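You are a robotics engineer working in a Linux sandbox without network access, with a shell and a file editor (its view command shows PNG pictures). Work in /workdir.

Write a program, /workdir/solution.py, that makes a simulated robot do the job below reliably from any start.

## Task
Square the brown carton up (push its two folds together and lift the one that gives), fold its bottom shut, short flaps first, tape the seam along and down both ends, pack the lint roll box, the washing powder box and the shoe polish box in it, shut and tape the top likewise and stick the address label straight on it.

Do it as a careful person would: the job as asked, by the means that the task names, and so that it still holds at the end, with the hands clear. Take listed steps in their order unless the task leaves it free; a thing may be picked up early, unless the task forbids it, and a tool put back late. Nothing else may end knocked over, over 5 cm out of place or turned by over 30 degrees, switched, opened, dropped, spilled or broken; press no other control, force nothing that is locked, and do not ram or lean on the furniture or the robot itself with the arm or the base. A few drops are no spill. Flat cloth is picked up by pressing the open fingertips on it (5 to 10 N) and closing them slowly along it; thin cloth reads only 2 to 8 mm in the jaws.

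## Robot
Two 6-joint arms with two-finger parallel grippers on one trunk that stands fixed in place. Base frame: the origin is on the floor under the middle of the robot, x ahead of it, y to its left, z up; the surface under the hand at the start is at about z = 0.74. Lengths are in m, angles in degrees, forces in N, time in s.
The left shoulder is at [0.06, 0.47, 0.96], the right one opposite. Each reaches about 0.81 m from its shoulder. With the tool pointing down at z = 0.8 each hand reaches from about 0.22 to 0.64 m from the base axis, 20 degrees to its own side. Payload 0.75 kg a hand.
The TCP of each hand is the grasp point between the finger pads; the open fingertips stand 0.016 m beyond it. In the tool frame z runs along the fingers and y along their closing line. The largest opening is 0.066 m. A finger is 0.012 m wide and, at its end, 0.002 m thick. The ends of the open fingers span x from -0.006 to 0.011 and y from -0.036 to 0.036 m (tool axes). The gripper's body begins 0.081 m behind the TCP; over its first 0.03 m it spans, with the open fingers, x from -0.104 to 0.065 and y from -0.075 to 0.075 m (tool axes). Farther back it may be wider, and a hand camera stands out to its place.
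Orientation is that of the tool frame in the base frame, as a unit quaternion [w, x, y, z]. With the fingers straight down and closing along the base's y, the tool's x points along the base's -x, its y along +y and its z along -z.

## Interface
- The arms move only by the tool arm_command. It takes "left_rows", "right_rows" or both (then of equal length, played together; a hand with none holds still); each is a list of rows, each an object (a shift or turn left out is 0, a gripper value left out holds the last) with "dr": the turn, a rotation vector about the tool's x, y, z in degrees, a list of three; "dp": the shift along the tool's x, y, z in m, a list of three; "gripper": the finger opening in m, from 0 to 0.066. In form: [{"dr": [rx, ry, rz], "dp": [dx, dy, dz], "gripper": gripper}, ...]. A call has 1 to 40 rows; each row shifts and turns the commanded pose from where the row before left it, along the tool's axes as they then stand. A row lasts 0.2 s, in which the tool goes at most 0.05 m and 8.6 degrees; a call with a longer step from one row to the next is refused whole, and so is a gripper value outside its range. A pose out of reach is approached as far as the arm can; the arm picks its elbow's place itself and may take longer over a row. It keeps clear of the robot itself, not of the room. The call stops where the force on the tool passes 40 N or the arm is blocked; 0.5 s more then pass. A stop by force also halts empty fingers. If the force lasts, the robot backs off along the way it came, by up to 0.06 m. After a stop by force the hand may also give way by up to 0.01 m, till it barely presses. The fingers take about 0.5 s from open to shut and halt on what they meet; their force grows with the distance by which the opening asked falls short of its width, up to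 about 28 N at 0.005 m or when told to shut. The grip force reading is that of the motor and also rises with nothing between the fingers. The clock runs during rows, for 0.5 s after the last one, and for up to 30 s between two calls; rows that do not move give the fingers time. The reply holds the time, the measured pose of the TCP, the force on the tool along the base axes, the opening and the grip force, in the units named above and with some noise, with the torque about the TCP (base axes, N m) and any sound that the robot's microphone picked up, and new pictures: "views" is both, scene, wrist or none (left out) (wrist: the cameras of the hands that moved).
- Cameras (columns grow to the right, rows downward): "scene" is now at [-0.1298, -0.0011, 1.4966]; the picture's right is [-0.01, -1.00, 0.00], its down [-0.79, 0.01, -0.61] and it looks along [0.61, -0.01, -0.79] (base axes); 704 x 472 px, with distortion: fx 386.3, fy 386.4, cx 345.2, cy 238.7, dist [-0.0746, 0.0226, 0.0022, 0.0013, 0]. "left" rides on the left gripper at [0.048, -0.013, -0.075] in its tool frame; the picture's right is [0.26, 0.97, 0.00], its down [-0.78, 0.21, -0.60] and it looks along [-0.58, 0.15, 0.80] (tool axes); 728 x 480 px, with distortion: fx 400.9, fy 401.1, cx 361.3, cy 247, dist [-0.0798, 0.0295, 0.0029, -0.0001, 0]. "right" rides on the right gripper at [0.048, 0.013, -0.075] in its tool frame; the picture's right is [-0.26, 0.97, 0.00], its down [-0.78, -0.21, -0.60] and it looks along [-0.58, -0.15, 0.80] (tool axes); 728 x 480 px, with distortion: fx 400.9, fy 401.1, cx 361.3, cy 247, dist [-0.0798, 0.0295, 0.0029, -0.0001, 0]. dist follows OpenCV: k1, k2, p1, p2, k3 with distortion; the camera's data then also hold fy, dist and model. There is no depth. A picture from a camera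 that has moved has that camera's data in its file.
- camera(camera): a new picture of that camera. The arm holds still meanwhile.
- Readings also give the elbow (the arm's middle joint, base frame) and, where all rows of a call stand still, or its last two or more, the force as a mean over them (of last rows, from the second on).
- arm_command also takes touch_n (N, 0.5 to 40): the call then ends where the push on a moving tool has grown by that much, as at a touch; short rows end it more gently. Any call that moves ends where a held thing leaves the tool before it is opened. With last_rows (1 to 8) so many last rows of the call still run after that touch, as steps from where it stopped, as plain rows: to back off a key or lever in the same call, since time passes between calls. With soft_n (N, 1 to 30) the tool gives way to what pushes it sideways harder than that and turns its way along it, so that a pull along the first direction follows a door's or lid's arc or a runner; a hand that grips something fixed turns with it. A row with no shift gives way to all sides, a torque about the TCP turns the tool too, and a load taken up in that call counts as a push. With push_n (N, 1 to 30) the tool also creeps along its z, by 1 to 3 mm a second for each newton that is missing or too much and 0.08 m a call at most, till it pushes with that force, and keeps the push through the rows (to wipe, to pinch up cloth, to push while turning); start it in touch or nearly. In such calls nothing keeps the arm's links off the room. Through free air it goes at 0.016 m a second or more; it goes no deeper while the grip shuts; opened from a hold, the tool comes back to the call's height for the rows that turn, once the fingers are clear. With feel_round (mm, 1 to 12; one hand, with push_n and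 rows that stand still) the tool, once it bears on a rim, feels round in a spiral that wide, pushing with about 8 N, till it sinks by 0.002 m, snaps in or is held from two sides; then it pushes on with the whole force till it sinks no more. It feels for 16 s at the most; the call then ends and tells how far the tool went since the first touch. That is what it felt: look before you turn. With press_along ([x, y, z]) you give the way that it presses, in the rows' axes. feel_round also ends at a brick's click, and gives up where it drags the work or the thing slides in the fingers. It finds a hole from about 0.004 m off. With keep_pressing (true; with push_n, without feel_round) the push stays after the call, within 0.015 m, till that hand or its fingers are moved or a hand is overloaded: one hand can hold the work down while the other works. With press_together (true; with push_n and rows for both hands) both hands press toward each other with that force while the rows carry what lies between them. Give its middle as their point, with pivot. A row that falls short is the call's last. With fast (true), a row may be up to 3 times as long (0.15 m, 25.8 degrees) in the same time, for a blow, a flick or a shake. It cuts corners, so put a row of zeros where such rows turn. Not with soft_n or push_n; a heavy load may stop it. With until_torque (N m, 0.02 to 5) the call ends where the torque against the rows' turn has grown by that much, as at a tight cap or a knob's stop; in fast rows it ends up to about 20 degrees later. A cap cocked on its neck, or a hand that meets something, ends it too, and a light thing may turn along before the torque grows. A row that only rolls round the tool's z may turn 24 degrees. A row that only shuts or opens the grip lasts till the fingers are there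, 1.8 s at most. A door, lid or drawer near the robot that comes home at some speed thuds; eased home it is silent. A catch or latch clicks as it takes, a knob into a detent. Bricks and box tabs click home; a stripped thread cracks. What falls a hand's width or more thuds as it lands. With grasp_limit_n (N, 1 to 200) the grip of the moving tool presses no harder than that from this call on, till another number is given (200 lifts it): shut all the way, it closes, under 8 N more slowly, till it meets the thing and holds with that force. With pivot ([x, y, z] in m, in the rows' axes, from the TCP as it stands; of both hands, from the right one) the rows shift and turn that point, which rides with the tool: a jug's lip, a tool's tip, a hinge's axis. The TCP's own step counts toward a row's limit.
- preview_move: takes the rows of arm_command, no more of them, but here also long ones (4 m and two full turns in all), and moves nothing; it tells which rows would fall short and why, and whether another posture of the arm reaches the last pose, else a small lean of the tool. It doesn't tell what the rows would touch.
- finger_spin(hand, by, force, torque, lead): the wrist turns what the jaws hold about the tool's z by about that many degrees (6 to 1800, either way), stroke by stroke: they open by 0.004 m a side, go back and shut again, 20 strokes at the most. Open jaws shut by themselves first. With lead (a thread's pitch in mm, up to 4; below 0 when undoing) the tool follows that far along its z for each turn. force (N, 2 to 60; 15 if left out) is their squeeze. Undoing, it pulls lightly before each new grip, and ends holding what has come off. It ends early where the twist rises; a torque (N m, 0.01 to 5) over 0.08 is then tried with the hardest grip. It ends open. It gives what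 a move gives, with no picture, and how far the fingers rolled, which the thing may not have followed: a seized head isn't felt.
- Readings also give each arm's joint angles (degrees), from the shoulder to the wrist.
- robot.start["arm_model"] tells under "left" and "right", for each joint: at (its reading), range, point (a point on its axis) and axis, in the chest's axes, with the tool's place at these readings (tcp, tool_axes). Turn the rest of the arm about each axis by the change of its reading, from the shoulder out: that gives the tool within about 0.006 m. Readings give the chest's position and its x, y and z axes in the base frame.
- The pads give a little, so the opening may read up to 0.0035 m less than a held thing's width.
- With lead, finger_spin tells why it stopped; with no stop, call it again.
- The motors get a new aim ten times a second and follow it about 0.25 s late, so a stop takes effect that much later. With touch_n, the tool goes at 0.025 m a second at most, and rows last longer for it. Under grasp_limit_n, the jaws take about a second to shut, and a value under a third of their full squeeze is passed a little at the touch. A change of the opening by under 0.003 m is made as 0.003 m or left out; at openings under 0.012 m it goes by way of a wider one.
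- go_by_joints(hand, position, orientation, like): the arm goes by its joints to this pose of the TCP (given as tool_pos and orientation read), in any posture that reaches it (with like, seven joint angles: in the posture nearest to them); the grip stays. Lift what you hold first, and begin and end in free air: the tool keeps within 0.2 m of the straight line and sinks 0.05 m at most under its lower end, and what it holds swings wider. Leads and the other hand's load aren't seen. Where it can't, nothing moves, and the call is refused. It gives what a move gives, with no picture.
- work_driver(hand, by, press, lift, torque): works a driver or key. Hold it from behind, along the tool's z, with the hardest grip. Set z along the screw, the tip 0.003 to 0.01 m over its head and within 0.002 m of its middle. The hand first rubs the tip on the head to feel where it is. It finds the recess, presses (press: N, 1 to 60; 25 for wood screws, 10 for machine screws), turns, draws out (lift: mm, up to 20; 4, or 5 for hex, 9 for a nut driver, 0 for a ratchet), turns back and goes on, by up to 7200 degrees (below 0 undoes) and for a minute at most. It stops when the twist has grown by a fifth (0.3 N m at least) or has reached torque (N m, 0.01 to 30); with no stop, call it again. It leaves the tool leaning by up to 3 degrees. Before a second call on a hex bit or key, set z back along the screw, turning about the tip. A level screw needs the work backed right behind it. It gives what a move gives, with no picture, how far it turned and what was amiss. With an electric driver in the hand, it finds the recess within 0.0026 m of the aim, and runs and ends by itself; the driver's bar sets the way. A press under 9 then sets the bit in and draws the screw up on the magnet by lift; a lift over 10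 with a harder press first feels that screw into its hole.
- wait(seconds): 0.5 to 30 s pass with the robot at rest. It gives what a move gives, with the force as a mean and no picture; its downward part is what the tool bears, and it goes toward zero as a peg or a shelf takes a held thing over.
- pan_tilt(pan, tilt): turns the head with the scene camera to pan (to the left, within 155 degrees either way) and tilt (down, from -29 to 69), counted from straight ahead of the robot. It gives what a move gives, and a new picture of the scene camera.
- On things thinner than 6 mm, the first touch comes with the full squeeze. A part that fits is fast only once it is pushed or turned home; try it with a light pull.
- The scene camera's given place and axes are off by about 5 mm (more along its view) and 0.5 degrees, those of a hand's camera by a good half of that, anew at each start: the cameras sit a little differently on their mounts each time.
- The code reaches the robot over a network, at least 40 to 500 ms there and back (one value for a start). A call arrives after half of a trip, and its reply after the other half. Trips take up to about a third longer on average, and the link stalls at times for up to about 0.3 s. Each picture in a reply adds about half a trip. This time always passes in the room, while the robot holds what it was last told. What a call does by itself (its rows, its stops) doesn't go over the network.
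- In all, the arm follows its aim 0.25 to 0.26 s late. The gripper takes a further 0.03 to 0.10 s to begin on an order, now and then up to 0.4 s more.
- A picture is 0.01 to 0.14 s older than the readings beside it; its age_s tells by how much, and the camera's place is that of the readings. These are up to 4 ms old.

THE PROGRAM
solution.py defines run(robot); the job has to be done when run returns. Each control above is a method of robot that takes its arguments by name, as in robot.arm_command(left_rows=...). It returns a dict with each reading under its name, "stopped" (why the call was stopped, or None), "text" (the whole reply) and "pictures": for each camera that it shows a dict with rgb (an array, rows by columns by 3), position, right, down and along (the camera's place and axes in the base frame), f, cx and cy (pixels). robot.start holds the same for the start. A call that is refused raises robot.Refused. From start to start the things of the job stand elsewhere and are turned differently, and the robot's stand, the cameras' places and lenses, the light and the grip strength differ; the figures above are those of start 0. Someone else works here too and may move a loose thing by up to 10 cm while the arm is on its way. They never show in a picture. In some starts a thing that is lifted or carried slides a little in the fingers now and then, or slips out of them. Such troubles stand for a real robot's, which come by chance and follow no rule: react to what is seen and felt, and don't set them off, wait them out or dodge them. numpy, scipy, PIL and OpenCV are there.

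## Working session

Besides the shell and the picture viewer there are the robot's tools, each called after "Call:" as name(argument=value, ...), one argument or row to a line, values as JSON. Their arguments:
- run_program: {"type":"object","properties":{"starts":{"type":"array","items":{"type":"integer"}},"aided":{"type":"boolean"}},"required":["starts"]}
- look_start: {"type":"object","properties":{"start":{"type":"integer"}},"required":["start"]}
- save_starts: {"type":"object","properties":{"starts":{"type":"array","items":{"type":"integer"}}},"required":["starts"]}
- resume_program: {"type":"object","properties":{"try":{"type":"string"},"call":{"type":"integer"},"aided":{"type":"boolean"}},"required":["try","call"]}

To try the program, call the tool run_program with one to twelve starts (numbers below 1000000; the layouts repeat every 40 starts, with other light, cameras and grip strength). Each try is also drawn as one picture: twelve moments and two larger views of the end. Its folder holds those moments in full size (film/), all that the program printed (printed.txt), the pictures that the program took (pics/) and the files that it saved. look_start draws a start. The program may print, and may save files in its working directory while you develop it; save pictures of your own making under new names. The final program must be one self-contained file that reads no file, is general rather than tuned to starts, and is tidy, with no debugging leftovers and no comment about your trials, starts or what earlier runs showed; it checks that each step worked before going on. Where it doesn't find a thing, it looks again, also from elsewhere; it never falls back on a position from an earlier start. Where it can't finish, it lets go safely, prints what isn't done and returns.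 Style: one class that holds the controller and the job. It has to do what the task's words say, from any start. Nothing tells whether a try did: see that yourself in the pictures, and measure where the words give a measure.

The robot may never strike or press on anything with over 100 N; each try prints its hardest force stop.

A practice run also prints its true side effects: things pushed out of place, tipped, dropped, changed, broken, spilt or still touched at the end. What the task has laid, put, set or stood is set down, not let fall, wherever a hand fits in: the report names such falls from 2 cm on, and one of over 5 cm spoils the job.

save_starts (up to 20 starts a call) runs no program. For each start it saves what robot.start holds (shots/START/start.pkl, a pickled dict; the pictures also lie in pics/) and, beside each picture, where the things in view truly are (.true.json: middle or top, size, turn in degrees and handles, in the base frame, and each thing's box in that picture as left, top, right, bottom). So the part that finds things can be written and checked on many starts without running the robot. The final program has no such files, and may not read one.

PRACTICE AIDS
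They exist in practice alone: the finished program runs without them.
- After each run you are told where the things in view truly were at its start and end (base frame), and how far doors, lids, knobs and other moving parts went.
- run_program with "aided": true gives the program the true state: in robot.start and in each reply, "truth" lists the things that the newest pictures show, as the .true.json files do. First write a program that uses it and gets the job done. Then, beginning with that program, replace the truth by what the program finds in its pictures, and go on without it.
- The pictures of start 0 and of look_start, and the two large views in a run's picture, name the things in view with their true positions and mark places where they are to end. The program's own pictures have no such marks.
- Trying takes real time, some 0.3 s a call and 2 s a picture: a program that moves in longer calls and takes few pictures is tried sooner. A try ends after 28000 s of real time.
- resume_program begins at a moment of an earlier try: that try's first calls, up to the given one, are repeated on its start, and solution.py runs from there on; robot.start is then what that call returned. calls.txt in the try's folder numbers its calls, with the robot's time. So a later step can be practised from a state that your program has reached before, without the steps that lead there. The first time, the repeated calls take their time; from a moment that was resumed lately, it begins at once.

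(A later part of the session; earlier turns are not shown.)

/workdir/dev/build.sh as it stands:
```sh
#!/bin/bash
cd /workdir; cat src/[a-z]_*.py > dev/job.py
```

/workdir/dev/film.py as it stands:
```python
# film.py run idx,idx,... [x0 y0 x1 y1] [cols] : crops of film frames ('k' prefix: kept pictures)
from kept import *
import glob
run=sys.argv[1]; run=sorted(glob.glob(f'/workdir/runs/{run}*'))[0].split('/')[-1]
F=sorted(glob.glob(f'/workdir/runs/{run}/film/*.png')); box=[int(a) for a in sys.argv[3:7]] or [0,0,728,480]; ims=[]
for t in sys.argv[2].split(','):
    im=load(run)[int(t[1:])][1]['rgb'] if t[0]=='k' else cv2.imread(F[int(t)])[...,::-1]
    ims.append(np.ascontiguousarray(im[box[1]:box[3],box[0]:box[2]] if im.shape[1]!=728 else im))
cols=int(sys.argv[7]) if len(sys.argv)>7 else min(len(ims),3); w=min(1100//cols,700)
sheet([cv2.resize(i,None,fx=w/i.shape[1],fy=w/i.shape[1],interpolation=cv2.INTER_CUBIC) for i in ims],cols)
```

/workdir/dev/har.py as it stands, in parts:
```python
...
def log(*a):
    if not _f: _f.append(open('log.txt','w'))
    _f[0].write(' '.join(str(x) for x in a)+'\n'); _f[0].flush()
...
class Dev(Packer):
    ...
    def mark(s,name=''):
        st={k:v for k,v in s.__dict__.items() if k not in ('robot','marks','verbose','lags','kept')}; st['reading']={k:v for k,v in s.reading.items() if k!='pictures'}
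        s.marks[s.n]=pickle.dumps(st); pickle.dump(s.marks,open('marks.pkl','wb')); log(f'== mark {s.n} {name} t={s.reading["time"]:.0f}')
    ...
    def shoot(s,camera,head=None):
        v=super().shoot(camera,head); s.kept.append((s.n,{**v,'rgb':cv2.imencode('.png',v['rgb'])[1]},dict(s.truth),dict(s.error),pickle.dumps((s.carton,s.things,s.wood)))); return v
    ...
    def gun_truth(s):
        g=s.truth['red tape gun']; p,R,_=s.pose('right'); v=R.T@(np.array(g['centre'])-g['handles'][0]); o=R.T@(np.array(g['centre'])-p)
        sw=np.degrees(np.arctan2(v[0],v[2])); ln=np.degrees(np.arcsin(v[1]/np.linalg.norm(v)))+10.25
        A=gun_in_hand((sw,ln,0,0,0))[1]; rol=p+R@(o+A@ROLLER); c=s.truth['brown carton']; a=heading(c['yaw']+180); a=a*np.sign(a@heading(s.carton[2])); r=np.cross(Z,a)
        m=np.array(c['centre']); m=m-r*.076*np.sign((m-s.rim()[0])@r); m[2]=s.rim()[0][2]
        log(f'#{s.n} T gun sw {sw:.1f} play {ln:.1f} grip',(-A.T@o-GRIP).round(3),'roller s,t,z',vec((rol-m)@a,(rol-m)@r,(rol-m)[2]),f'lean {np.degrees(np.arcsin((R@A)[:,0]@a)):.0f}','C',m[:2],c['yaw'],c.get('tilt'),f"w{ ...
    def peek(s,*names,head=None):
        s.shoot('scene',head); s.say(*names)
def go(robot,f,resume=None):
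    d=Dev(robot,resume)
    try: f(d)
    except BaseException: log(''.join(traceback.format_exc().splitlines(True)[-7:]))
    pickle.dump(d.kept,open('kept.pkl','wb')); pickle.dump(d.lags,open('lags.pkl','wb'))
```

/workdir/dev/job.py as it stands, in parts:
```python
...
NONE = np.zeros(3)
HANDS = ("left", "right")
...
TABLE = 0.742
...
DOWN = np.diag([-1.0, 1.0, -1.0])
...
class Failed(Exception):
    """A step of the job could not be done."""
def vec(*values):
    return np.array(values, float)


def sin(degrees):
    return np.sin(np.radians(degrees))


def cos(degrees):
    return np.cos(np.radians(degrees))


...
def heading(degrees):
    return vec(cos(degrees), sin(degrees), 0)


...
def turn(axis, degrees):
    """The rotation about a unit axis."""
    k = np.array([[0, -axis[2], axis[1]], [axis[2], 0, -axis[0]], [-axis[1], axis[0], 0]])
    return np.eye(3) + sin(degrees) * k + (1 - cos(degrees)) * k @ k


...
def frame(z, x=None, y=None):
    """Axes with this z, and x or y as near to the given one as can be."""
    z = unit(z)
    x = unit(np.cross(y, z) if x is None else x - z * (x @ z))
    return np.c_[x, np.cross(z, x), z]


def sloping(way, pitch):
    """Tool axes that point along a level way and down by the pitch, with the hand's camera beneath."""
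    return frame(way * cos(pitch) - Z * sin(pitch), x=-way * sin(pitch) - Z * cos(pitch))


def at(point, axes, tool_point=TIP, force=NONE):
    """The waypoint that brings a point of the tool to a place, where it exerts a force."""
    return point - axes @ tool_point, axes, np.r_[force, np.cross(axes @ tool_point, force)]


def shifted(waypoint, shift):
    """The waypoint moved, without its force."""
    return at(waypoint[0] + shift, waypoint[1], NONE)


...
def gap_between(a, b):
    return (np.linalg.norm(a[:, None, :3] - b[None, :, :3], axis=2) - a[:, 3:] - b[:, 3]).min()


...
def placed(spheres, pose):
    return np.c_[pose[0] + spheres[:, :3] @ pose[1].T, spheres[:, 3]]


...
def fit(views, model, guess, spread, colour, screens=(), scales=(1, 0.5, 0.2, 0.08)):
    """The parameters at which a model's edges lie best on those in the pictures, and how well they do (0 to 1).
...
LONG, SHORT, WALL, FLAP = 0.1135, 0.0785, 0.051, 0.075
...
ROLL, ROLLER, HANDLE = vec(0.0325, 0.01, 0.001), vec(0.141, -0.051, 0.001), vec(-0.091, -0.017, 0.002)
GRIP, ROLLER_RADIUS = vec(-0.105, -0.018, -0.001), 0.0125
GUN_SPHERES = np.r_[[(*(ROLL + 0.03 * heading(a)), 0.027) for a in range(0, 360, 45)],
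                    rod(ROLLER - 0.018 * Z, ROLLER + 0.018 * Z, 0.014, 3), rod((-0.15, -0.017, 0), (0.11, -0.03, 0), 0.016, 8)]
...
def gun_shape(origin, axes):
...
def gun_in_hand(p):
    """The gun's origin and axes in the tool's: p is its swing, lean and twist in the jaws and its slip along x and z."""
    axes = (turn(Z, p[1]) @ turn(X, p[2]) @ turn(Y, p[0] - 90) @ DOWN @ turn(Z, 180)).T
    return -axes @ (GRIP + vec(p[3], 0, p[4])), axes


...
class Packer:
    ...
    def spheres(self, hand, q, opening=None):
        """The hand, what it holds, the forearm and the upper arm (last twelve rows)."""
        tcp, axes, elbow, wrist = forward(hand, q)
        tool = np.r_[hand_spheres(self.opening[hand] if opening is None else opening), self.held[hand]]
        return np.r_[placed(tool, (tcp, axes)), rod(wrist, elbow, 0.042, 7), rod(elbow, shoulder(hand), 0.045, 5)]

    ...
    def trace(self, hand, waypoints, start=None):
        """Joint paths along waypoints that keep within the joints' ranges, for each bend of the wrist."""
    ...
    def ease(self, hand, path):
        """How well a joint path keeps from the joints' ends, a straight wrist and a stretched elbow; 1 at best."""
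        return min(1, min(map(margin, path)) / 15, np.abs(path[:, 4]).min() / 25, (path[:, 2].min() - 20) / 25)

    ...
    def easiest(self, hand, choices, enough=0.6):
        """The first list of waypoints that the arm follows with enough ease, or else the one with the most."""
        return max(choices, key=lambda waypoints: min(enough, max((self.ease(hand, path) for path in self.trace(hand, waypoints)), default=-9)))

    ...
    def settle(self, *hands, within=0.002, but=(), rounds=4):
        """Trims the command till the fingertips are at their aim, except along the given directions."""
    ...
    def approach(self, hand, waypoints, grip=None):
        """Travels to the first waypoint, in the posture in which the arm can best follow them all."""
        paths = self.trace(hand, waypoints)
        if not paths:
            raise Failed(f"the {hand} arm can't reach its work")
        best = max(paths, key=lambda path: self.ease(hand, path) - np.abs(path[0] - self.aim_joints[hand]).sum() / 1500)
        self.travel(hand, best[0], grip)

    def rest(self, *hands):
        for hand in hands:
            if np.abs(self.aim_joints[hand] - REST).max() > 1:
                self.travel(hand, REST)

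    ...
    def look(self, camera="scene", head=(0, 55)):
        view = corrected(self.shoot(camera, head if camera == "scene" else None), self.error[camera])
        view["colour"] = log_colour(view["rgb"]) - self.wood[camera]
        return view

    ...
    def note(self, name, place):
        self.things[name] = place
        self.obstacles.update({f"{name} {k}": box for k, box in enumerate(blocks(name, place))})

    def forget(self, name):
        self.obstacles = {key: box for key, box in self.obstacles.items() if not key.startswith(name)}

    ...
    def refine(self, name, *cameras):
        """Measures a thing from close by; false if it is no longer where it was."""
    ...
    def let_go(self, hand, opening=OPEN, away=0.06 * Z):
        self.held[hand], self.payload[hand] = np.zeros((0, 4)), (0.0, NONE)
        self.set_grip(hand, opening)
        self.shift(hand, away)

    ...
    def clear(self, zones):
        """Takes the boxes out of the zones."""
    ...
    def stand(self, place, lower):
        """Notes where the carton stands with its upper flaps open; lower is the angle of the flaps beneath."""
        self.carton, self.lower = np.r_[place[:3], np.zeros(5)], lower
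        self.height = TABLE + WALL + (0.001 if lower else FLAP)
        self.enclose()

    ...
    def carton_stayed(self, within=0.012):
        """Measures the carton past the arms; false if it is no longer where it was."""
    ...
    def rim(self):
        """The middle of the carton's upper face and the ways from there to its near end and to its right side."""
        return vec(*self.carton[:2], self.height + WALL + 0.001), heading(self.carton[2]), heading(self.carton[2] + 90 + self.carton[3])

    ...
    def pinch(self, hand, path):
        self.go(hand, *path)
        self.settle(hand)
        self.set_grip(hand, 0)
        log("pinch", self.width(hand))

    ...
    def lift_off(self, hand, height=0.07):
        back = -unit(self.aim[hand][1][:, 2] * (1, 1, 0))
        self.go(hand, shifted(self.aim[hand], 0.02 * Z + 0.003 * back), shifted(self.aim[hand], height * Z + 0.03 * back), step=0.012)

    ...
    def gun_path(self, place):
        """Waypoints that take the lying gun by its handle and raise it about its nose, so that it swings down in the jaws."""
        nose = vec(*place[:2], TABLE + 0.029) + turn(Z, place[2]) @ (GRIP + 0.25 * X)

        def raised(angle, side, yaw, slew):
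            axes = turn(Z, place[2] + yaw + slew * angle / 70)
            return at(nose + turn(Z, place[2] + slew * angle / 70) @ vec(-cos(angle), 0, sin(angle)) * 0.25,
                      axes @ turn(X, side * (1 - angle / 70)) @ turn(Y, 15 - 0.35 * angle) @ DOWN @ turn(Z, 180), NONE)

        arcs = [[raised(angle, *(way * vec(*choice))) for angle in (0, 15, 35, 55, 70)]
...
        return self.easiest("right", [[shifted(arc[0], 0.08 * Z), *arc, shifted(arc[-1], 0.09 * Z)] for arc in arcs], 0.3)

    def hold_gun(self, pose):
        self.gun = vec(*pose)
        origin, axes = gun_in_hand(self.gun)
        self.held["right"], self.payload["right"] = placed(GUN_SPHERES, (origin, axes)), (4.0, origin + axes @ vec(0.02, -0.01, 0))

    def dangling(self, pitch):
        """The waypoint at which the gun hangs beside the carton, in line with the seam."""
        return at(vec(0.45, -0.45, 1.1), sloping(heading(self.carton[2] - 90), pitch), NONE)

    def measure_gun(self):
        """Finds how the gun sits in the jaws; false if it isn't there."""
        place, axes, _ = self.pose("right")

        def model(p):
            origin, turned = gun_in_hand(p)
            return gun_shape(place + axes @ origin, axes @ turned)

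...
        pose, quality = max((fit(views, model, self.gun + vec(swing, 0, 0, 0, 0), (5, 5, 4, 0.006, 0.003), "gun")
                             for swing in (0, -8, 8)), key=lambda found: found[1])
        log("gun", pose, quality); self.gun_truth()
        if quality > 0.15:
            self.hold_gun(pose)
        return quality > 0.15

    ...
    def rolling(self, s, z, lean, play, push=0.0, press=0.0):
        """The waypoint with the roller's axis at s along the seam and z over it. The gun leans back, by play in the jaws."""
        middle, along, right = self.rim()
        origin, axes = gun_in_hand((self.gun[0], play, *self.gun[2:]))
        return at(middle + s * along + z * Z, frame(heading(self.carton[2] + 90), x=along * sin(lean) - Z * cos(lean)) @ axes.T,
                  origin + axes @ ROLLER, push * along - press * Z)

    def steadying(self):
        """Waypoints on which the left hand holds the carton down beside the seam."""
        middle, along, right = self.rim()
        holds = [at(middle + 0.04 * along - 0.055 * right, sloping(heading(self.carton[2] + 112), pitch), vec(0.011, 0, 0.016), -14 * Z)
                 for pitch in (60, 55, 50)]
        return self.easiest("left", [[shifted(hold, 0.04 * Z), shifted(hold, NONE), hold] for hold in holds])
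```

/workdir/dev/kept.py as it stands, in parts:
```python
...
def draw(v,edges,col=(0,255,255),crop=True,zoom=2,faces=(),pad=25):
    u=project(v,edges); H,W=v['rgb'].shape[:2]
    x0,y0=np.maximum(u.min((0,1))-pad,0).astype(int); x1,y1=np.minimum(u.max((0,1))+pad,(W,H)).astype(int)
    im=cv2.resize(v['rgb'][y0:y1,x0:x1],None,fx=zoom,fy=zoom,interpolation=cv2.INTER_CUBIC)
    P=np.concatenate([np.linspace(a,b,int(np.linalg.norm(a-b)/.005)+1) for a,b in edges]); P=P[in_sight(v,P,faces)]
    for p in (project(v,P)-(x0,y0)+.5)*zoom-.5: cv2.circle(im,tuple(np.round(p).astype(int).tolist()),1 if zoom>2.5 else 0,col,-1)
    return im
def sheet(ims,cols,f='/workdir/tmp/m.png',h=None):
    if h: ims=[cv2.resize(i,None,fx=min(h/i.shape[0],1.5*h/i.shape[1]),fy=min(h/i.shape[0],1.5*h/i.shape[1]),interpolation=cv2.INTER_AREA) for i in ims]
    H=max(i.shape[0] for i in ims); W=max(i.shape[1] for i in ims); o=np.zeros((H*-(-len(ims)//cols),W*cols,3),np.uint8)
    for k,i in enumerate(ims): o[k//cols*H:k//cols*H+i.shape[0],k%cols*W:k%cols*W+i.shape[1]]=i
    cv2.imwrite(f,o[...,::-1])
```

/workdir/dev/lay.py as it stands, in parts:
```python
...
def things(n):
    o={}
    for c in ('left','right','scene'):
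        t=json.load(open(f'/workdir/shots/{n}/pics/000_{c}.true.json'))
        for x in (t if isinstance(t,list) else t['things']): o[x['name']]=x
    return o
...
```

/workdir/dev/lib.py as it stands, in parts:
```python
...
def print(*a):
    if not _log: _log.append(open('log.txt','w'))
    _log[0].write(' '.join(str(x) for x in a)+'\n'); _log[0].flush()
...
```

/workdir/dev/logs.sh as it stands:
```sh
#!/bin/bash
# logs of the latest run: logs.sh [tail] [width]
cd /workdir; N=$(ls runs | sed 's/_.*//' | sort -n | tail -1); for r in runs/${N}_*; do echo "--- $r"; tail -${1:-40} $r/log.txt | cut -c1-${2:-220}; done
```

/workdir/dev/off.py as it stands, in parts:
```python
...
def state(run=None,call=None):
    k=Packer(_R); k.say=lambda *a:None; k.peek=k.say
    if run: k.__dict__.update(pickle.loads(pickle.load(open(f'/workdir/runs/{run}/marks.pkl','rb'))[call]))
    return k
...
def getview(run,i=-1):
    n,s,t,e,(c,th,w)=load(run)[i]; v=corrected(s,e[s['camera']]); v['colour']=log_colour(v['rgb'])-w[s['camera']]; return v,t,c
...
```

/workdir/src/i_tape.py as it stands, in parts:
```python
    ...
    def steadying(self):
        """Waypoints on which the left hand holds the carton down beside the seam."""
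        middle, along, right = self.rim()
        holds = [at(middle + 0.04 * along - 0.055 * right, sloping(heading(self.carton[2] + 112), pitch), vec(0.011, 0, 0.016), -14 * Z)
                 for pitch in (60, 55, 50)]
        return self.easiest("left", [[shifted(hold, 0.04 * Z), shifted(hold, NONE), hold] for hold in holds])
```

```bash
cd /workdir && dev/logs.sh 40 | sed 's/  */ /g'; python dev/film.py 100 k2,k4,k7,k9,k10,k12 200 100 620 400 3
```

```text
--- runs/100_start0
#298 T KB=90 carton:[0.339, -0.212, 0.866] y-43 t90 fB=90 fT=3 lB=90 lw=90 rB=98
 ~^^^
 File "solution.py", line 8, in f
 P=d.steadying(); d.approach('left',P,0); d.peek(); d.go('left',*P[1:],step=.008); d.peek(); d.mark('side')
 ~~~~~~~~~~^^^^^^^^^^^^
 File "/workdir/dev/job.py", line 900, in approach
 raise Failed(f"the {hand} arm can't reach its work")
job.Failed: the left arm can't reach its work
Traceback (most recent call last):
  File "/workdir/dev/film.py", line 7, in <module>
    im=load(run)[int(t[1:])][1]['rgb'] if t[0]=='k' else cv2.imread(F[int(t)])[...,::-1]
       ~~~~~~~~~^^^^^^^^^^^^
IndexError: list index out of range
```

View /workdir/tmp/m.png

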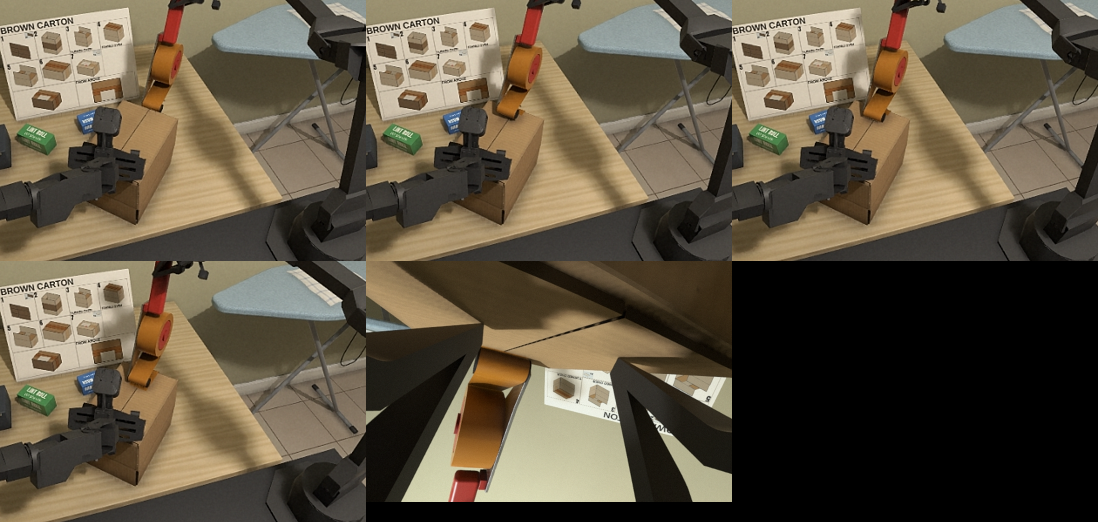

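```bash
cd /workdir && cat > tmp/a.py <<'E'
import sys; sys.path.insert(0,'/workdir/dev')
from off import *
d=state('099_start0',296)
SEQ=((-.04,.012,18,0),(0,.012,5,0),(.04,.012,-12,0),(.08,.012,-32,0),(.11,.012,-45,0),(.126,0,-48,4),(.126,-.05,-48,5),(.17,-.05,-30,2),(.17,.04,-30,2))
d.opening['left']=0
for s_,way,pitch in itertools.product((.04,0),(112,125,140),(40,50,55,60)):
  o=[]
  for pl in (SHUTTING[0],SHUTTING[-1]):
    for low in (0,90):
        d.stand(pl+(0.003,-.015,0),low); d.hold_gun((48,0,0,-.012,0)); m,a,r=d.rim()
        h=at(m+s_*a-.055*r,sloping(heading(d.carton[2]+way),pitch),vec(.011,0,.016)); P=d.trace('left',[shifted(h,.04*Z),h])
        if not P: o.append(None); continue
        p=max(P,key=lambda p:d.ease('left',p)); R=max(d.trace('right',[d.rolling(*x) for x in SEQ]),key=lambda p:d.ease('right',p))
        o.append((round(float(d.ease('left',p)),1),round(1000*min(gap_between(d.spheres('left',p[-1]),d.spheres('right',q)) for q in R))))
  print(s_,way,pitch,o)
E
python tmp/a.py
```

```text
0.04 112 40 [(0.6, 17), (0.8, 17), (1.0, 17), (1.0, 17)]
0.04 112 50 [None, (0.5, 11), (1.0, 11), (1.0, 11)]
0.04 112 55 [None, None, (1.0, -2), (1.0, -2)]
0.04 112 60 [None, None, (1.0, -15), (1.0, -15)]
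0.04 125 40 [(1.0, 17), (1.0, 17), (1.0, 17), (1.0, 17)]
0.04 125 50 [(0.8, 10), (1.0, 10), (1.0, 10), (1.0, 10)]
0.04 125 55 [None, (0.9, -2), (1.0, -2), (1.0, -2)]
0.04 125 60 [None, (0.5, -13), (1.0, -13), (1.0, -13)]
0.04 140 40 [(1.0, 11), (1.0, 11), (1.0, 11), (0.9, 11)]
0.04 140 50 [(1.0, 1), (1.0, 1), (1.0, 1), (1.0, 1)]
0.04 140 55 [(0.9, -5), (1.0, -5), (1.0, -5), (1.0, -5)]
0.04 140 60 [None, (1.0, -11), (1.0, -11), (1.0, -11)]
0 112 40 [None, None, (1.0, 17), (1.0, 17)]
0 112 50 [None, None, (0.7, 11), (1.0, 11)]
0 112 55 [None, None, None, (1.0, -1)]
0 112 60 [None, None, None, (0.7, -14)]
0 125 40 [None, (0.6, 17), (1.0, 17), (1.0, 17)]
0 125 50 [None, None, (1.0, 10), (1.0, 10)]
0 125 55 [None, None, (1.0, -1), (1.0, -1)]
0 125 60 [None, None, (0.6, -13), (1.0, -13)]
0 140 40 [(1.0, 14), (1.0, 14), (1.0, 14), (1.0, 14)]
0 140 50 [None, (0.8, 1), (1.0, 1), (1.0, 1)]
0 140 55 [None, None, (1.0, -5), (1.0, -5)]
0 140 60 [None, None, (1.0, -11), (1.0, -11)]
```

```bash
cd /workdir && python - <<'E'
s=open('src/i_tape.py').read()
a=s.index("        holds = [at(middle + 0.04 * along")
s=s[:a]+'''        hold = at(middle + 0.04 * along - 0.055 * right, sloping(heading(self.carton[2] + 124), 42), vec(0.011, 0, 0.016), -14 * Z)
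        return [shifted(hold, 0.04 * Z), shifted(hold, NONE), hold]
'''
open('src/i_tape.py','w').write(s)
E
dev/build.sh
```

```text
(no output)
```

Call:
resume_program(
  try="099_start0",
  call=296,
  aided=true,
)

```text
start 0: the program ran to its end; ended at 534 s after 27 calls; force stops 0; side effects: post carton back bottom is still touched; post gun is still touched; picture: runs/101_start0/film.png
truly, at the start (base frame, m): brown carton middle [0.405, 0.005, 0.742], turned -90.0 degrees; lint roll box middle [0.595, 0.079, 0.763], turned 138.0 degrees; brown carton inside top [0.36, 0.005, 0.818], turned -90.0 degrees; washing powder box middle [0.629, -0.098, 0.76], turned 10.0 degrees; shoe polish box middle [0.6, -0.205, 0.758], turned -177.0 degrees; address label middle [0.55, 0.22, 0.815], turned -90.0 degrees; brown carton back bottom flap middle [0.316, -0.145, 0.751], turned to 0.0 degrees (shut 90.0, open 0.0); brown carton back wall middle [0.405, -0.145, 0.751], turned to 178.0 degrees (shut 90.0, open 0.0); brown carton left bottom flap middle [0.32, 0.04, 0.748], turned to 0.0 degrees (shut 90.0, open 0.0); brown carton front bottom flap middle [0.316, 0.005, 0.742], turned to 0.0 degrees (shut 90.0, open 0.0); brown carton back top flap middle [0.494, -0.145, 0.751], turned to 0.0 degrees (shut 90.0, open 0.0); brown carton left wall middle [0.405, 0.04, 0.748], turned to 2.0 degrees (shut 90.0, open 0.0); brown carton left top flap middle [0.49, 0.04, 0.748], turned to 0.0 degrees (shut 90.0, open 0.0); brown carton front top flap middle [0.494, 0.005, 0.742], turned to 0.0 degrees (shut 90.0, open 0.0); label feeder middle [0.576, 0.22, 0.777], turned -90.0 degrees; red tape gun middle [0.444, -0.403, 0.769], turned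 5.0 degrees
truly, at the end (base frame, m): brown carton middle [0.34, -0.211, 0.866], turned -43.0 degrees; lint roll box middle [0.595, 0.079, 0.763], turned 138.0 degrees; brown carton inside top [0.392, -0.155, 0.911], turned -43.0 degrees; washing powder box middle [0.629, -0.098, 0.76], turned 10.0 degrees; shoe polish box middle [0.6, -0.205, 0.758], turned -177.0 degrees; address label middle [0.55, 0.22, 0.815], turned -90.0 degrees; brown carton back bottom flap middle [0.419, -0.127, 0.917], turned to 90.3 degrees (shut 90.0, open 0.0); brown carton left bottom flap middle [0.338, -0.105, 0.913], turned to 90.0 degrees (shut 90.0, open 0.0); brown carton back wall middle [0.445, -0.099, 0.866], turned to 90.5 degrees (shut 90.0, open 0.0); brown carton front bottom flap middle [0.366, -0.183, 0.917], turned to 90.3 degrees (shut 90.0, open 0.0); brown carton left wall middle [0.31, -0.079, 0.866], turned to 89.5 degrees (shut 90.0, open 0.0); red tape gun middle [0.51, -0.257, 1.136], turned 111.0 degrees; brown carton back top flap middle [0.445, -0.099, 0.778], turned to 0.5 degrees (shut 90.0, open 0.0); brown carton left top flap middle [0.31, -0.079, 0.782], turned to 0.0 degrees (shut 90.0, open 0.0); brown carton front top flap middle [0.341, -0.21, 0.778], turned to 2.7 degrees (shut 90.0, open 0.0); label feeder middle [0.576, 0.22, 0.777], turned -90.0 degrees
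truly, parts that move: brown carton back bottom flap turns from 90 (shut) to 0 (open) degrees: 0 at the start, 0 to 90.3 on the way, 90.3 at the end; brown carton back wall turns from 90 (shut) to 0 (open) degrees: 178 at the start, 90.5 to 178 on the way, 90.5 at the end; brown carton left bottom flap turns from 90 (shut) to 0 (open) degrees: 0 at the start, 0 to 90 on the way, 90 at the end; brown carton front bottom flap turns from 90 (shut) to 0 (open) degrees: 0 at the start, 0 to 90.3 on the way, 90.3 at the end; brown carton back top flap turns from 90 (shut) to 0 (open) degrees: 0 at the start, 0 to 0.5 on the way, 0.5 at the end; brown carton left wall turns from 90 (shut) to 0 (open) degrees: 2 at the start, 2 to 89.5 on the way, 89.5 at the end; brown carton left top flap turns from 90 (shut) to 0 (open) degrees: 0 at the start, 0 to 0 on the way, 0 at the end; brown carton front top flap turns from 90 (shut) to 0 (open) degrees: 0 at the start, 0 to 3.2 on the way, 2.7 at the end
```

```bash
cd /workdir && dev/logs.sh 40 | sed 's/  */ /g'; python dev/film.py 101 k2,k4,k7,k9,k10,k12 200 100 620 400 3
```

```text
--- runs/101_start0
#298 T KB=90 carton:[0.339, -0.212, 0.866] y-43 t90 fB=90 fT=3 lB=90 lw=90 rB=98
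#303 T KB=90 carton:[0.339, -0.212, 0.866] y-43 t90 fB=90 fT=3 lB=90 lw=90 rB=98
#305 T KB=90 carton:[0.339, -0.212, 0.866] y-43 t90 fB=90 fT=3 lB=90 lw=90 rB=98
== mark 305 side t=504
#306 r [ 0.444 -0.182 1.174] e[-3 0 5] F[5 3 1] w0.022 q[ 29 -5 85 22 56 -23] heard: rip
(0.0, 0.0125, 5, 0, 0, 3) [8. 4. 2.]
#307 T gun sw 48.5 play 2.2 grip [-0.014 -0.008 -0.004] roller s,t,z [-0. -0. 0.011] lean 7 C [ 0.392 -0.155] -43.0 90 w0.0219 e [-3 0 5]
#309 r [ 0.36 -0.104 1.181] e[-2 -1 3] F[-3 -4 -6] w0.022 q[ 57 -7 86 -17 55 7] heard: rip
(0.04, 0.0125, -12, 0, 0, 3) [-3. -4. -6.]
#310 T gun sw 48.6 play 1.9 grip [-0.015 -0.008 -0.003] roller s,t,z [ 0.042 -0. 0.01 ] lean -10 C [ 0.392 -0.155] -43.0 90 w0.0219 e [-2 -1 3]
#311 r [ 0.267 -0.018 1.161] e[-1 -1 1] F[ 0 -6 -5] w0.022 q[ 83 5 79 -50 69 27] heard: rip, rip
(0.08, 0.0125, -32, 0, 0, 3) [ 0. -6. -5.]
#312 T gun sw 48.4 play 2.0 grip [-0.017 -0.008 -0.003] roller s,t,z [ 0.081 -0.003 0.01 ] lean -30 C [ 0.392 -0.155] -43.0 90 w0.0218 e [-1 -1 1]
(0.11, 0.0125, -45, 0, 0, 2.5) [ 1. -6. -5.]
#314 T gun sw 48.2 play 1.6 grip [-0.018 -0.007 -0.003] roller s,t,z [ 0.112 -0.004 0.01 ] lean -43 C [ 0.392 -0.155] -43.0 90 w0.0218 e [ 1 -2 1]
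== mark 314 edge t=520
(0.126, -0.005, -48, 4, -2) [ 0. -0. -2.]
#316 T gun sw 48.3 play 2.1 grip [-0.019 -0.007 -0.002] roller s,t,z [ 0.102 -0.006 0.011] lean -51 C [ 0.392 -0.155] -43.0 90 w0.0218 e [-8 2 -3]
#317 r [0.2 0.05 1.077] e[-10 1 -13] F[-1 1 6] w0.022 q[ 97 26 73 -69 81 28] heard: rip
(0.126, -0.05, -48, 5, -2.5) [-1. 1. 6.]
#318 T gun sw 49.1 play -1.7 grip [-0.019 -0.004 -0.002] roller s,t,z [ 0.072 -0.009 0.011] lean -61 C [ 0.392 -0.155] -43.0 90 w0.0221 e [-10 1 -13]
#319 r [0.215 0.036 1.12 ] e[ -8 0 -16] F[0 6 6] w0.024 q[ 92 15 75 -57 72 31] heard: rip
(0.17, -0.05, -30, 2) [-0. 6. 6.]
#320 T gun sw 50.4 play -8.5 grip [-0.018 -0.006 -0.003] roller s,t,z [ 0.089 -0.01 0.011] lean -47 C [ 0.392 -0.155] -43.0 90 w0.0242 e [ -8 0 -16]
#321 r [ 0.502 -0.235 1.249] e[-3 -1 2] F[ -6 -2 -10] w0.022 q[ 19 5 57 23 74 -27] heard: rip, snap
(-0.1, 0.08, 0, 0) [ -6. -2. -10.]
#322 T gun sw 47.1 play 2.4 grip [-0.018 -0.008 -0.005] roller s,t,z [-0.099 -0.009 0.077] lean 2 C [ 0.392 -0.155] -43.0 90 w0.0221 e [-3 -1 2]
#323 T KB=90 carton:[0.34, -0.211, 0.866] y-43 t90 fB=90 fT=3 lB=90 lw=90 rB=98
== mark 323 done t=534
```

View /workdir/tmp/m.png

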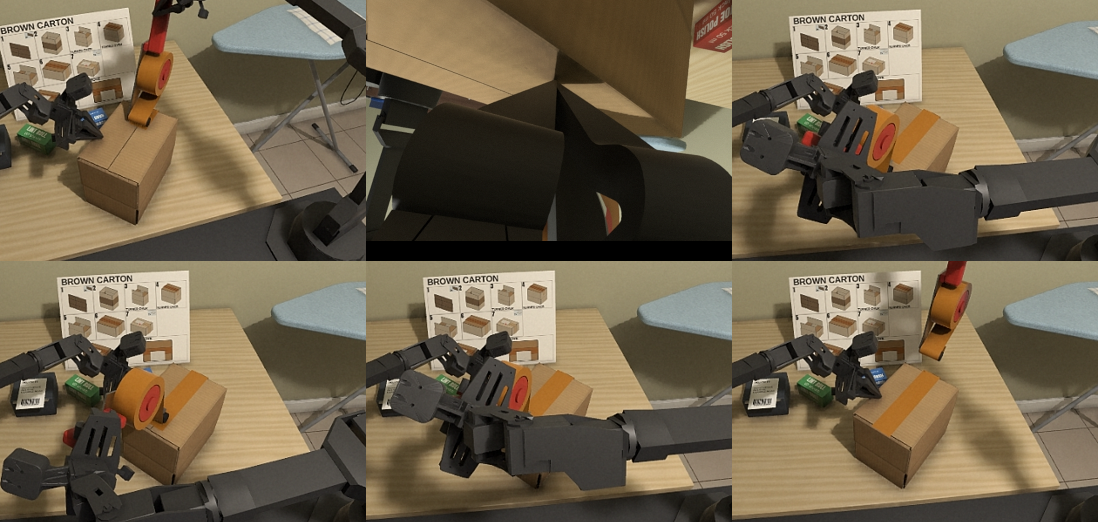

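```bash
cd /workdir && cat > src/i_tape.py <<'E'

    # Taping

    def gun_path(self, place, slip=0.0):
        """Waypoints that take the lying gun by its handle and raise it about its nose, so that it swings down in the jaws."""
        nose = vec(*place[:2], TABLE + 0.029) + turn(Z, place[2]) @ (GRIP + 0.25 * X)

        def raised(angle, side, yaw, slew):
            axes = turn(Z, place[2] + slew * angle / 70)
            return at(nose + axes @ vec(-cos(angle), 0, sin(angle)) * (0.25 - slip), axes @ turn(Z, yaw)
                      @ turn(X, side * (1 - angle / 70)) @ turn(Y, 15 - 0.35 * angle) @ DOWN @ turn(Z, 180), NONE)

        arcs = [[raised(angle, *(way * vec(*choice))) for angle in (0, 15, 35, 55, 70)]
                for choice in ((0, 0, 0), (0, 0, 12), (3, 2, 14), (6, 3, 16)) for way in (1, -1)]
        back = -0.04 * heading(place[2])
        return self.easiest("right", [[shifted(arc[0], 0.08 * Z), *arc, shifted(arc[-1], 0.09 * Z + back)] for arc in arcs], 0.3)

    def hold_gun(self, pose):
        self.gun = vec(*pose)
        origin, axes = gun_in_hand(self.gun)
        self.held["right"], self.payload["right"] = placed(GUN_SPHERES, (origin, axes)), (4.0, origin + axes @ vec(0.02, -0.01, 0))

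    def dangling(self, pitch):
        """The waypoint at which the gun hangs beside the carton, in line with the seam."""
        return at(vec(0.45, -0.45, 1.1), sloping(heading(self.carton[2] - 90), pitch), NONE)

    def measure_gun(self):
        """Finds how the gun sits in the jaws; false if it isn't there."""
        place, axes, _ = self.pose("right")

        def model(p):
            origin, turned = gun_in_hand(p)
            return gun_shape(place + axes @ origin, axes @ turned)

        views = [self.look(head=(-15, 45)), self.look("left")]
        pose, quality = max((fit(views, model, self.gun + vec(swing, 0, 0, 0, 0), (5, 5, 4, 0.008, 0.003), "gun")
                             for swing in (0, -8, 8)), key=lambda found: found[1])
        log("gun", pose, quality); self.gun_truth()
        if quality > 0.2:
            self.hold_gun(pose)
        return quality > 0.2

    def take_gun(self):
        self.approach("right", self.gun_path(self.things["gun"]), 0.055)
        assert self.refine("gun", "right", "scene")
        path = self.gun_path(self.things["gun"])
        self.go("right", shifted(path[1], 0.04 * Z))
        self.settle("right")
        self.pinch("right", path[1:2])
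        self.forget("gun")
        self.hold_gun((15, 0, 0, 0, 0))
        self.go("right", *path[2:], step=0.015)
        self.approach("right", [self.dangling(90), self.dangling(10)])

    def aim_gun(self):
        """Tilts the hand till the gun has swung far enough in the jaws, and brings it to the far end of the seam."""
        for pitch in (10, 2, -6):
            self.go("right", self.dangling(40))
            self.go("right", self.dangling(pitch), angle=3, hold=2)
            self.hold_gun((50, 0, 0, -0.012, 0))
            self.go("right", self.dangling(40), self.rolling(-0.19, 0.035, 10), hold=2)
            assert self.measure_gun()
            if self.gun[0] > 44:
                return
        raise Failed("the gun doesn't swing into line")

    def put_gun_back(self, place):
        path = self.gun_path(place, self.gun[3])[::-1]
        self.go("right", self.dangling(40), self.dangling(90))
        self.hold_gun((22, *self.gun[1:]))
        self.approach("right", path); self.peek(head=(-25, 45)); self.gun_truth()
        self.go("right", *path[1:-1], step=0.012, hold=1); self.peek('red tape gun')
        self.let_go("right", 0.055, 0.09 * Z)
        self.note("gun", place)

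    def rolling(self, s, z, lean, push=0.0, press=0.0):
        """The waypoint with the roller's axis at s along the seam and z over it, and the gun leaning back.

        A push along the seam turns the gun a little in the jaws."""
        middle, along, right = self.rim()
        origin, axes = gun_in_hand(self.gun + vec(0, np.interp(lean, (0, 20), (2, 0)) - 1.3 * push, 0, 0, 0))
        return at(middle + s * along + z * Z, frame(heading(self.carton[2] + 90), x=along * sin(lean) - Z * cos(lean)) @ axes.T,
                  origin + axes @ ROLLER, push * along - press * Z)

    def roll(self, *stages):
        """Runs the roller through stages; true if tape was heard to come off the roll."""
        self.heard.clear()
        self.go("right", *(self.rolling(*stage) for stage in stages), step=0.008, angle=3, hold=1)
        self.shoot("scene"); log(stages[-1]); self.gun_truth()
        return "rip" in "".join(self.heard)

    def steadying(self):
        """Waypoints on which the left hand holds the carton down beside the seam."""
        middle, along, right = self.rim()
        hold = at(middle + 0.04 * along - 0.055 * right, sloping(heading(self.carton[2] + 124), 42), vec(0.011, 0, 0.016), -14 * Z)
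        return [shifted(hold, 0.04 * Z), shifted(hold, NONE), hold]

    def lay_tape(self):
        """Lays one strip up the far end, along the seam and down the near end, and cuts it."""
        end, top, tail = LONG + ROLLER_RADIUS, ROLLER_RADIUS - 0.001, -0.052
        assert self.carton_stayed(0.03)
        self.roll((-0.165, 0.03, 15), (-0.165, tail, 18))
        self.settle("right")
        for deeper in (0, 0.008, 0.016):
            if self.roll((deeper - end, tail, 18), (deeper - end, tail, 18, 3), (deeper - end, -0.005, 18, 3)):
                break
        self.roll((-end, 0.008, 18, 1), (-LONG - 0.004, top + 0.006, 18), (0.015 - LONG, top + 0.003, 18))
        self.roll((-0.085, top, 18, 0, 3), (-0.035, top, 20, 0, 3.5)); self.mark("half")
        self.lift_off("left", 0.04)
        path = self.steadying()
        self.approach("left", path, 0)
        self.go("left", *path[1:], step=0.008)
        self.roll((0, top, 5, 0, 3), (0.04, top, -12, 0, 3), (0.08, top, -32, 0, 3), (0.11, top, -45, 0, 2)); self.mark("edge")
        self.roll((end, top, -46), (end + 0.008, 0.003, -48), (end + 0.008, -0.012, -48))
        self.roll((end, -0.015, -48, -2.5))
        self.roll((end, tail, -48, -2.5))
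        self.roll((end + 0.05, tail, -32))
        self.go("right", *(self.rolling(*stage) for stage in ((end + 0.05, 0.04, -32), (0, 0.07, 0), (-0.17, 0.04, 5))))
        self.lift_off("left")
E
dev/build.sh; cat > solution.py <<'E'
import sys; sys.path.insert(0,'/workdir/dev')
from har import *
def f(d):
    home=d.things['gun'].copy(); d.take_gun(); d.aim_gun(); d.mark('ready'); d.lay_tape(); d.mark('laid'); d.put_gun_back(home); d.shoot('right'); d.rest(*HANDS); d.peek('red tape gun',head=(0,55)); d.shoot('right'); d.mark('back')
def run(robot): go(robot,f,('097_start0',249))
E
```

```text
(no output)
```

Call:
resume_program(
  try="097_start0",
  call=249,
  aided=true,
)

```text
start 0: the program ran to its end; ended at 554 s after 69 calls; force stops 0; side effects: none; picture: runs/102_start0/film.png
truly, at the start (base frame, m): brown carton middle [0.405, 0.005, 0.742], turned -90.0 degrees; lint roll box middle [0.595, 0.079, 0.763], turned 138.0 degrees; brown carton inside top [0.36, 0.005, 0.818], turned -90.0 degrees; washing powder box middle [0.629, -0.098, 0.76], turned 10.0 degrees; shoe polish box middle [0.6, -0.205, 0.758], turned -177.0 degrees; address label middle [0.55, 0.22, 0.815], turned -90.0 degrees; brown carton back bottom flap middle [0.316, -0.145, 0.751], turned to 0.0 degrees (shut 90.0, open 0.0); brown carton back wall middle [0.405, -0.145, 0.751], turned to 178.0 degrees (shut 90.0, open 0.0); brown carton left bottom flap middle [0.32, 0.04, 0.748], turned to 0.0 degrees (shut 90.0, open 0.0); brown carton front bottom flap middle [0.316, 0.005, 0.742], turned to 0.0 degrees (shut 90.0, open 0.0); brown carton back top flap middle [0.494, -0.145, 0.751], turned to 0.0 degrees (shut 90.0, open 0.0); brown carton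 left wall middle [0.405, 0.04, 0.748], turned to 2.0 degrees (shut 90.0, open 0.0); brown carton left top flap middle [0.49, 0.04, 0.748], turned to 0.0 degrees (shut 90.0, open 0.0); brown carton front top flap middle [0.494, 0.005, 0.742], turned to 0.0 degrees (shut 90.0, open 0.0); label feeder middle [0.576, 0.22, 0.777], turned -90.0 degrees; red tape gun middle [0.444, -0.403, 0.769], turned 5.0 degrees
truly, at the end (base frame, m): brown carton middle [0.305, -0.18, 0.866], turned -42.0 degrees; lint roll box middle [0.595, 0.079, 0.763], turned 138.0 degrees; brown carton inside top [0.356, -0.123, 0.911], turned -42.0 degrees; washing powder box middle [0.629, -0.098, 0.76], turned 10.0 degrees; shoe polish box middle [0.6, -0.205, 0.758], turned -177.0 degrees; address label middle [0.55, 0.22, 0.815], turned -90.0 degrees; red tape gun middle [0.446, -0.415, 0.769], turned 2.0 degrees; twin castor middle [0.555, 0.482, 0.784], turned -90.0 degrees; twin castor middle [0.555, 0.558, 0.784], turned -90.0 degrees; brown carton front bottom flap middle [0.324, -0.16, 0.944], turned to 46.2 degrees (shut 90.0, open 0.0); brown carton right bottom flap middle [0.415, -0.173, 0.908], turned to 97.5 degrees (shut 90.0, open 0.0); twin castor middle [0.635, 0.482, 0.784], turned -90.0 degrees; twin castor middle [0.635, 0.558, 0.784], turned -90.0 degrees; castor block middle [0.595, 0.53, 0.753], turned -90.0 degrees
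truly, parts that move: brown carton back bottom flap turns from 90 (shut) to 0 (open) degrees: 0 at the start, -8.5 to 90.3 on the way, 53.3 at the end; brown carton back wall turns from 90 (shut) to 0 (open) degrees: 178 at the start, 90.4 to 178 on the way, 92.6 at the end; brown carton left bottom flap turns from 90 (shut) to 0 (open) degrees: 0 at the start, 0 to 90 on the way, 88.6 at the end; brown carton front bottom flap turns from 90 (shut) to 0 (open) degrees: 0 at the start, 0 to 90.4 on the way, 46.2 at the end; brown carton back top flap turns from 90 (shut) to 0 (open) degrees: 0 at the start, -0.1 to 2 on the way, 1.8 at the end; brown carton left wall turns from 90 (shut) to 0 (open) degrees: 2 at the start, 2 to 89.6 on the way, 87.4 at the end; brown carton left top flap turns from 90 (shut) to 0 (open) degrees: 0 at the start, 0 to 0 on the way, -0 at the end; brown carton front top flap turns from 90 (shut) to 0 (open) degrees: 0 at the start, 0 to 3.8 on the way, 0.9 at the end
```

```bash
cd /workdir && dev/logs.sh 50 | sed 's/  */ /g; s/ C \[.*//; s/ grip \[[^]]*\]//'; python dev/film.py 102 k-8,k-7,k-5,k-4,k-2,k-1 200 100 620 400 3
```

```text
--- runs/102_start0
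refine gun [ 0.446 -0.403 4.735] [-0.003 -0.001 -0.014] 0.3861354719256702
pinch 0.0232
gun [59.597 3.65 2.851 -0.011 0. ] 0.44548547561861995
#269 T gun sw 58.4 play -0.1 roller s,t,z [-0.199 0.027 0.039] lean 9
== mark 269 ready t=452
stayed [ 0.394 -0.154 137.192 0.16 91.932 91.431 95.45 90.613] 0.28295721858004896
#270 T KB=90 carton:[0.34, -0.213, 0.866] y-43 t90 fB=90 fT=4 lB=90 lw=90 rB=98
(-0.165, -0.052, 18)
#272 T gun sw 57.9 play -0.0 roller s,t,z [-0.185 -0.014 -0.061] lean 14
(-0.126, -0.005, 18, 3)
#274 T gun sw 57.6 play -1.7 roller s,t,z [-0.127 -0.014 -0.011] lean 18
(-0.118, -0.005, 18, 3)
#276 T gun sw 57.3 play -2.4 roller s,t,z [-0.127 -0.016 -0.01 ] lean 17
(-0.11, -0.005, 18, 3)
#278 T gun sw 57.4 play -3.9 roller s,t,z [-0.128 -0.015 -0.013] lean 15
(-0.0985, 0.014499999999999999, 18)
#280 T gun sw 57.8 play -2.0 roller s,t,z [-0.129 -0.014 0.001] lean 13
(-0.035, 0.0115, 20, 0, 3.5)
#282 T gun sw 57.3 play -6.8 roller s,t,z [-0.127 -0.006 -0.023] lean 4
== mark 282 half t=474
(0.11, 0.0115, -45, 0, 2)
#291 T gun sw 57.2 play 1.5 roller s,t,z [ 0.043 -0.014 0.015] lean -47
== mark 291 edge t=498
(0.134, -0.012, -48)
#293 T gun sw 57.6 play 1.7 roller s,t,z [ 0.058 -0.015 0.011] lean -53
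(0.126, -0.015, -48, -2.5)
#295 T gun sw 57.9 play 1.5 roller s,t,z [ 0.032 -0.013 0.013] lean -57
(0.126, -0.052, -48, -2.5)
#297 T gun sw 58.3 play -0.2 roller s,t,z [ 0.012 -0.013 0.011] lean -64
(0.176, -0.052, -32)
#299 T gun sw 59.2 play -7.1 roller s,t,z [ 0.044 -0.013 0.01 ] lean -51
== mark 301 laid t=516
#305 T KB=53 KT=2 carton:[0.305, -0.18, 0.866] y-42 t90 fB=46 lB=89 lw=87 rB=98
#305 T gun sw 12.7 play 0.1 roller s,t,z [-0.387 0.106 -0.059] lean -20
#307 T KB=53 KT=2 carton:[0.305, -0.18, 0.866] y-42 t90 fB=46 gun:[0.445, -0.412, 0.772] y2 t5 lB=89 lw=87 rB=98
#317 T KB=53 KT=2 carton:[0.305, -0.18, 0.866] y-42 t90 fB=46 gun:[0.446, -0.415, 0.769] y2 t0 lB=89 lw=87 rB=98
== mark 318 back t=554
```

View /workdir/tmp/m.png

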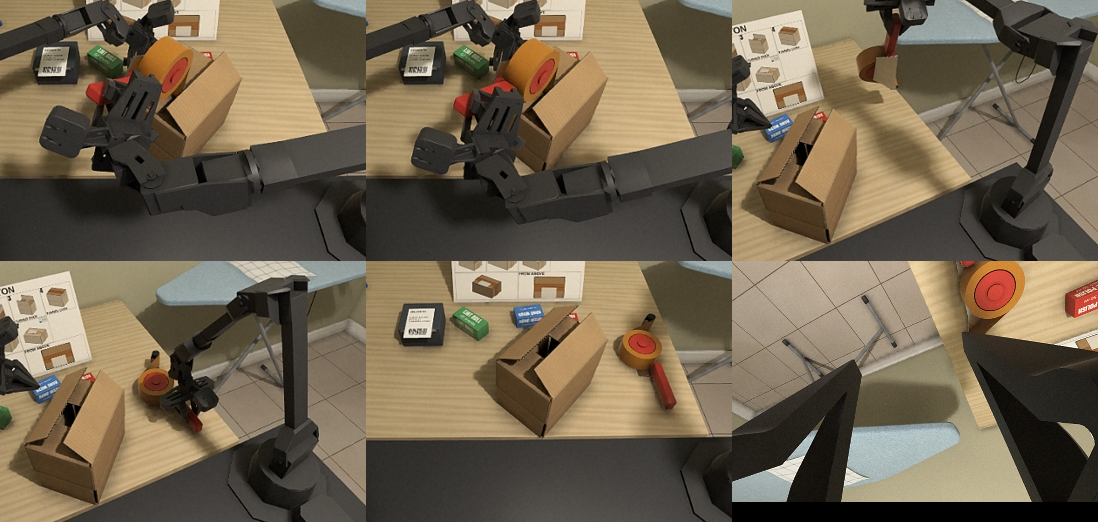

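```bash
cd /workdir && cat > tmp/a.py <<'E'
import sys; sys.path.insert(0,'/workdir/dev')
from off import *
d=state('102_start0',269)
V=[getview('102_start0',i)[0] for i in (2,3)]
place,axes,_=d.pose('right')
def model(p):
    o,R=gun_in_hand(p); return gun_shape(place+axes@o,axes@R)
m,a,r=d.rim()
def rol(p):
    o,R=gun_in_hand(p); x=place+axes@(o+R@ROLLER)-m; return vec(x@a,x@r,x[2])
for sw in (50,54,58,62):
    p,q=fit(V,model,(sw,0,0,-.012,0),(5,3,3,.006,.002),'gun'); print(sw,p,round(q,2),rol(p))
p,q=fit(V,model,(58,0,0,-.012,0),(5,3,3,.006,.002),'gun')
F,E=model(p); sheet([draw(V[0],E,faces=F,zoom=2.6,pad=20),draw(V[1],E,faces=F,zoom=1,pad=500)],2)
E
python tmp/a.py
```

```text
50 [59.19    2.3351  2.4389 -0.0108  0.0001] 0.45 [-0.1825  0.0324  0.0449]
54 [59.2397  2.4878  2.4035 -0.0111  0.0001] 0.44 [-0.1818  0.0326  0.0449]
58 [59.2149  2.3549  2.5876 -0.0111  0.    ] 0.45 [-0.1823  0.0328  0.0447]
62 [59.3037  2.8154  2.8011 -0.011   0.0002] 0.45 [-0.1804  0.0333  0.0456]
```

View /workdir/tmp/m.png

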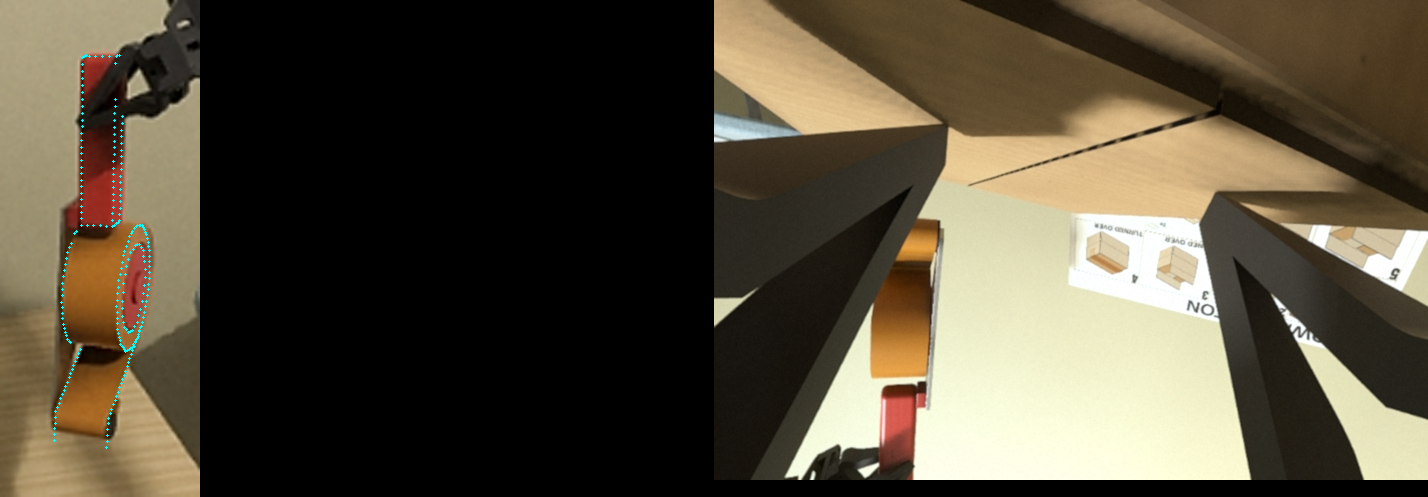

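```bash
cd /workdir && python - <<'E'
s=open('src/i_tape.py').read()
s=s.replace("""            self.go("right", self.dangling(40), self.rolling(-0.19, 0.035, 10), hold=2)
            assert self.measure_gun()
""","""            self.go("right", self.dangling(40))
            for _ in range(2):
                self.go("right", shifted(self.rolling(-0.18, 0.035, 12), -0.05 * self.rim()[2]), hold=2)
                assert self.measure_gun()
""").replace("self.hold_gun((50, 0, 0, -0.012, 0))","self.hold_gun((53, 0, 0, -0.012, 0))").replace("""fit(views, model, self.gun + vec(swing, 0, 0, 0, 0), (5, 5, 4, 0.008, 0.003), "gun")""","""fit(views, model, (self.gun[0] + swing, 0, 0, self.gun[3], 0), (5, 3, 3, 0.008, 0.003), "gun")""")
s=s.replace("for deeper in (0, 0.008, 0.016):","for deeper in (0, 0.012, 0.024):").replace("""                break
        self.roll((-end, 0.008""","""                break
        else:
            raise Failed("the tape doesn't take on the far end")
        self.roll((-end, 0.008""")
open('src/i_tape.py','w').write(s)
E
dev/build.sh
```

```text
(no output)
```

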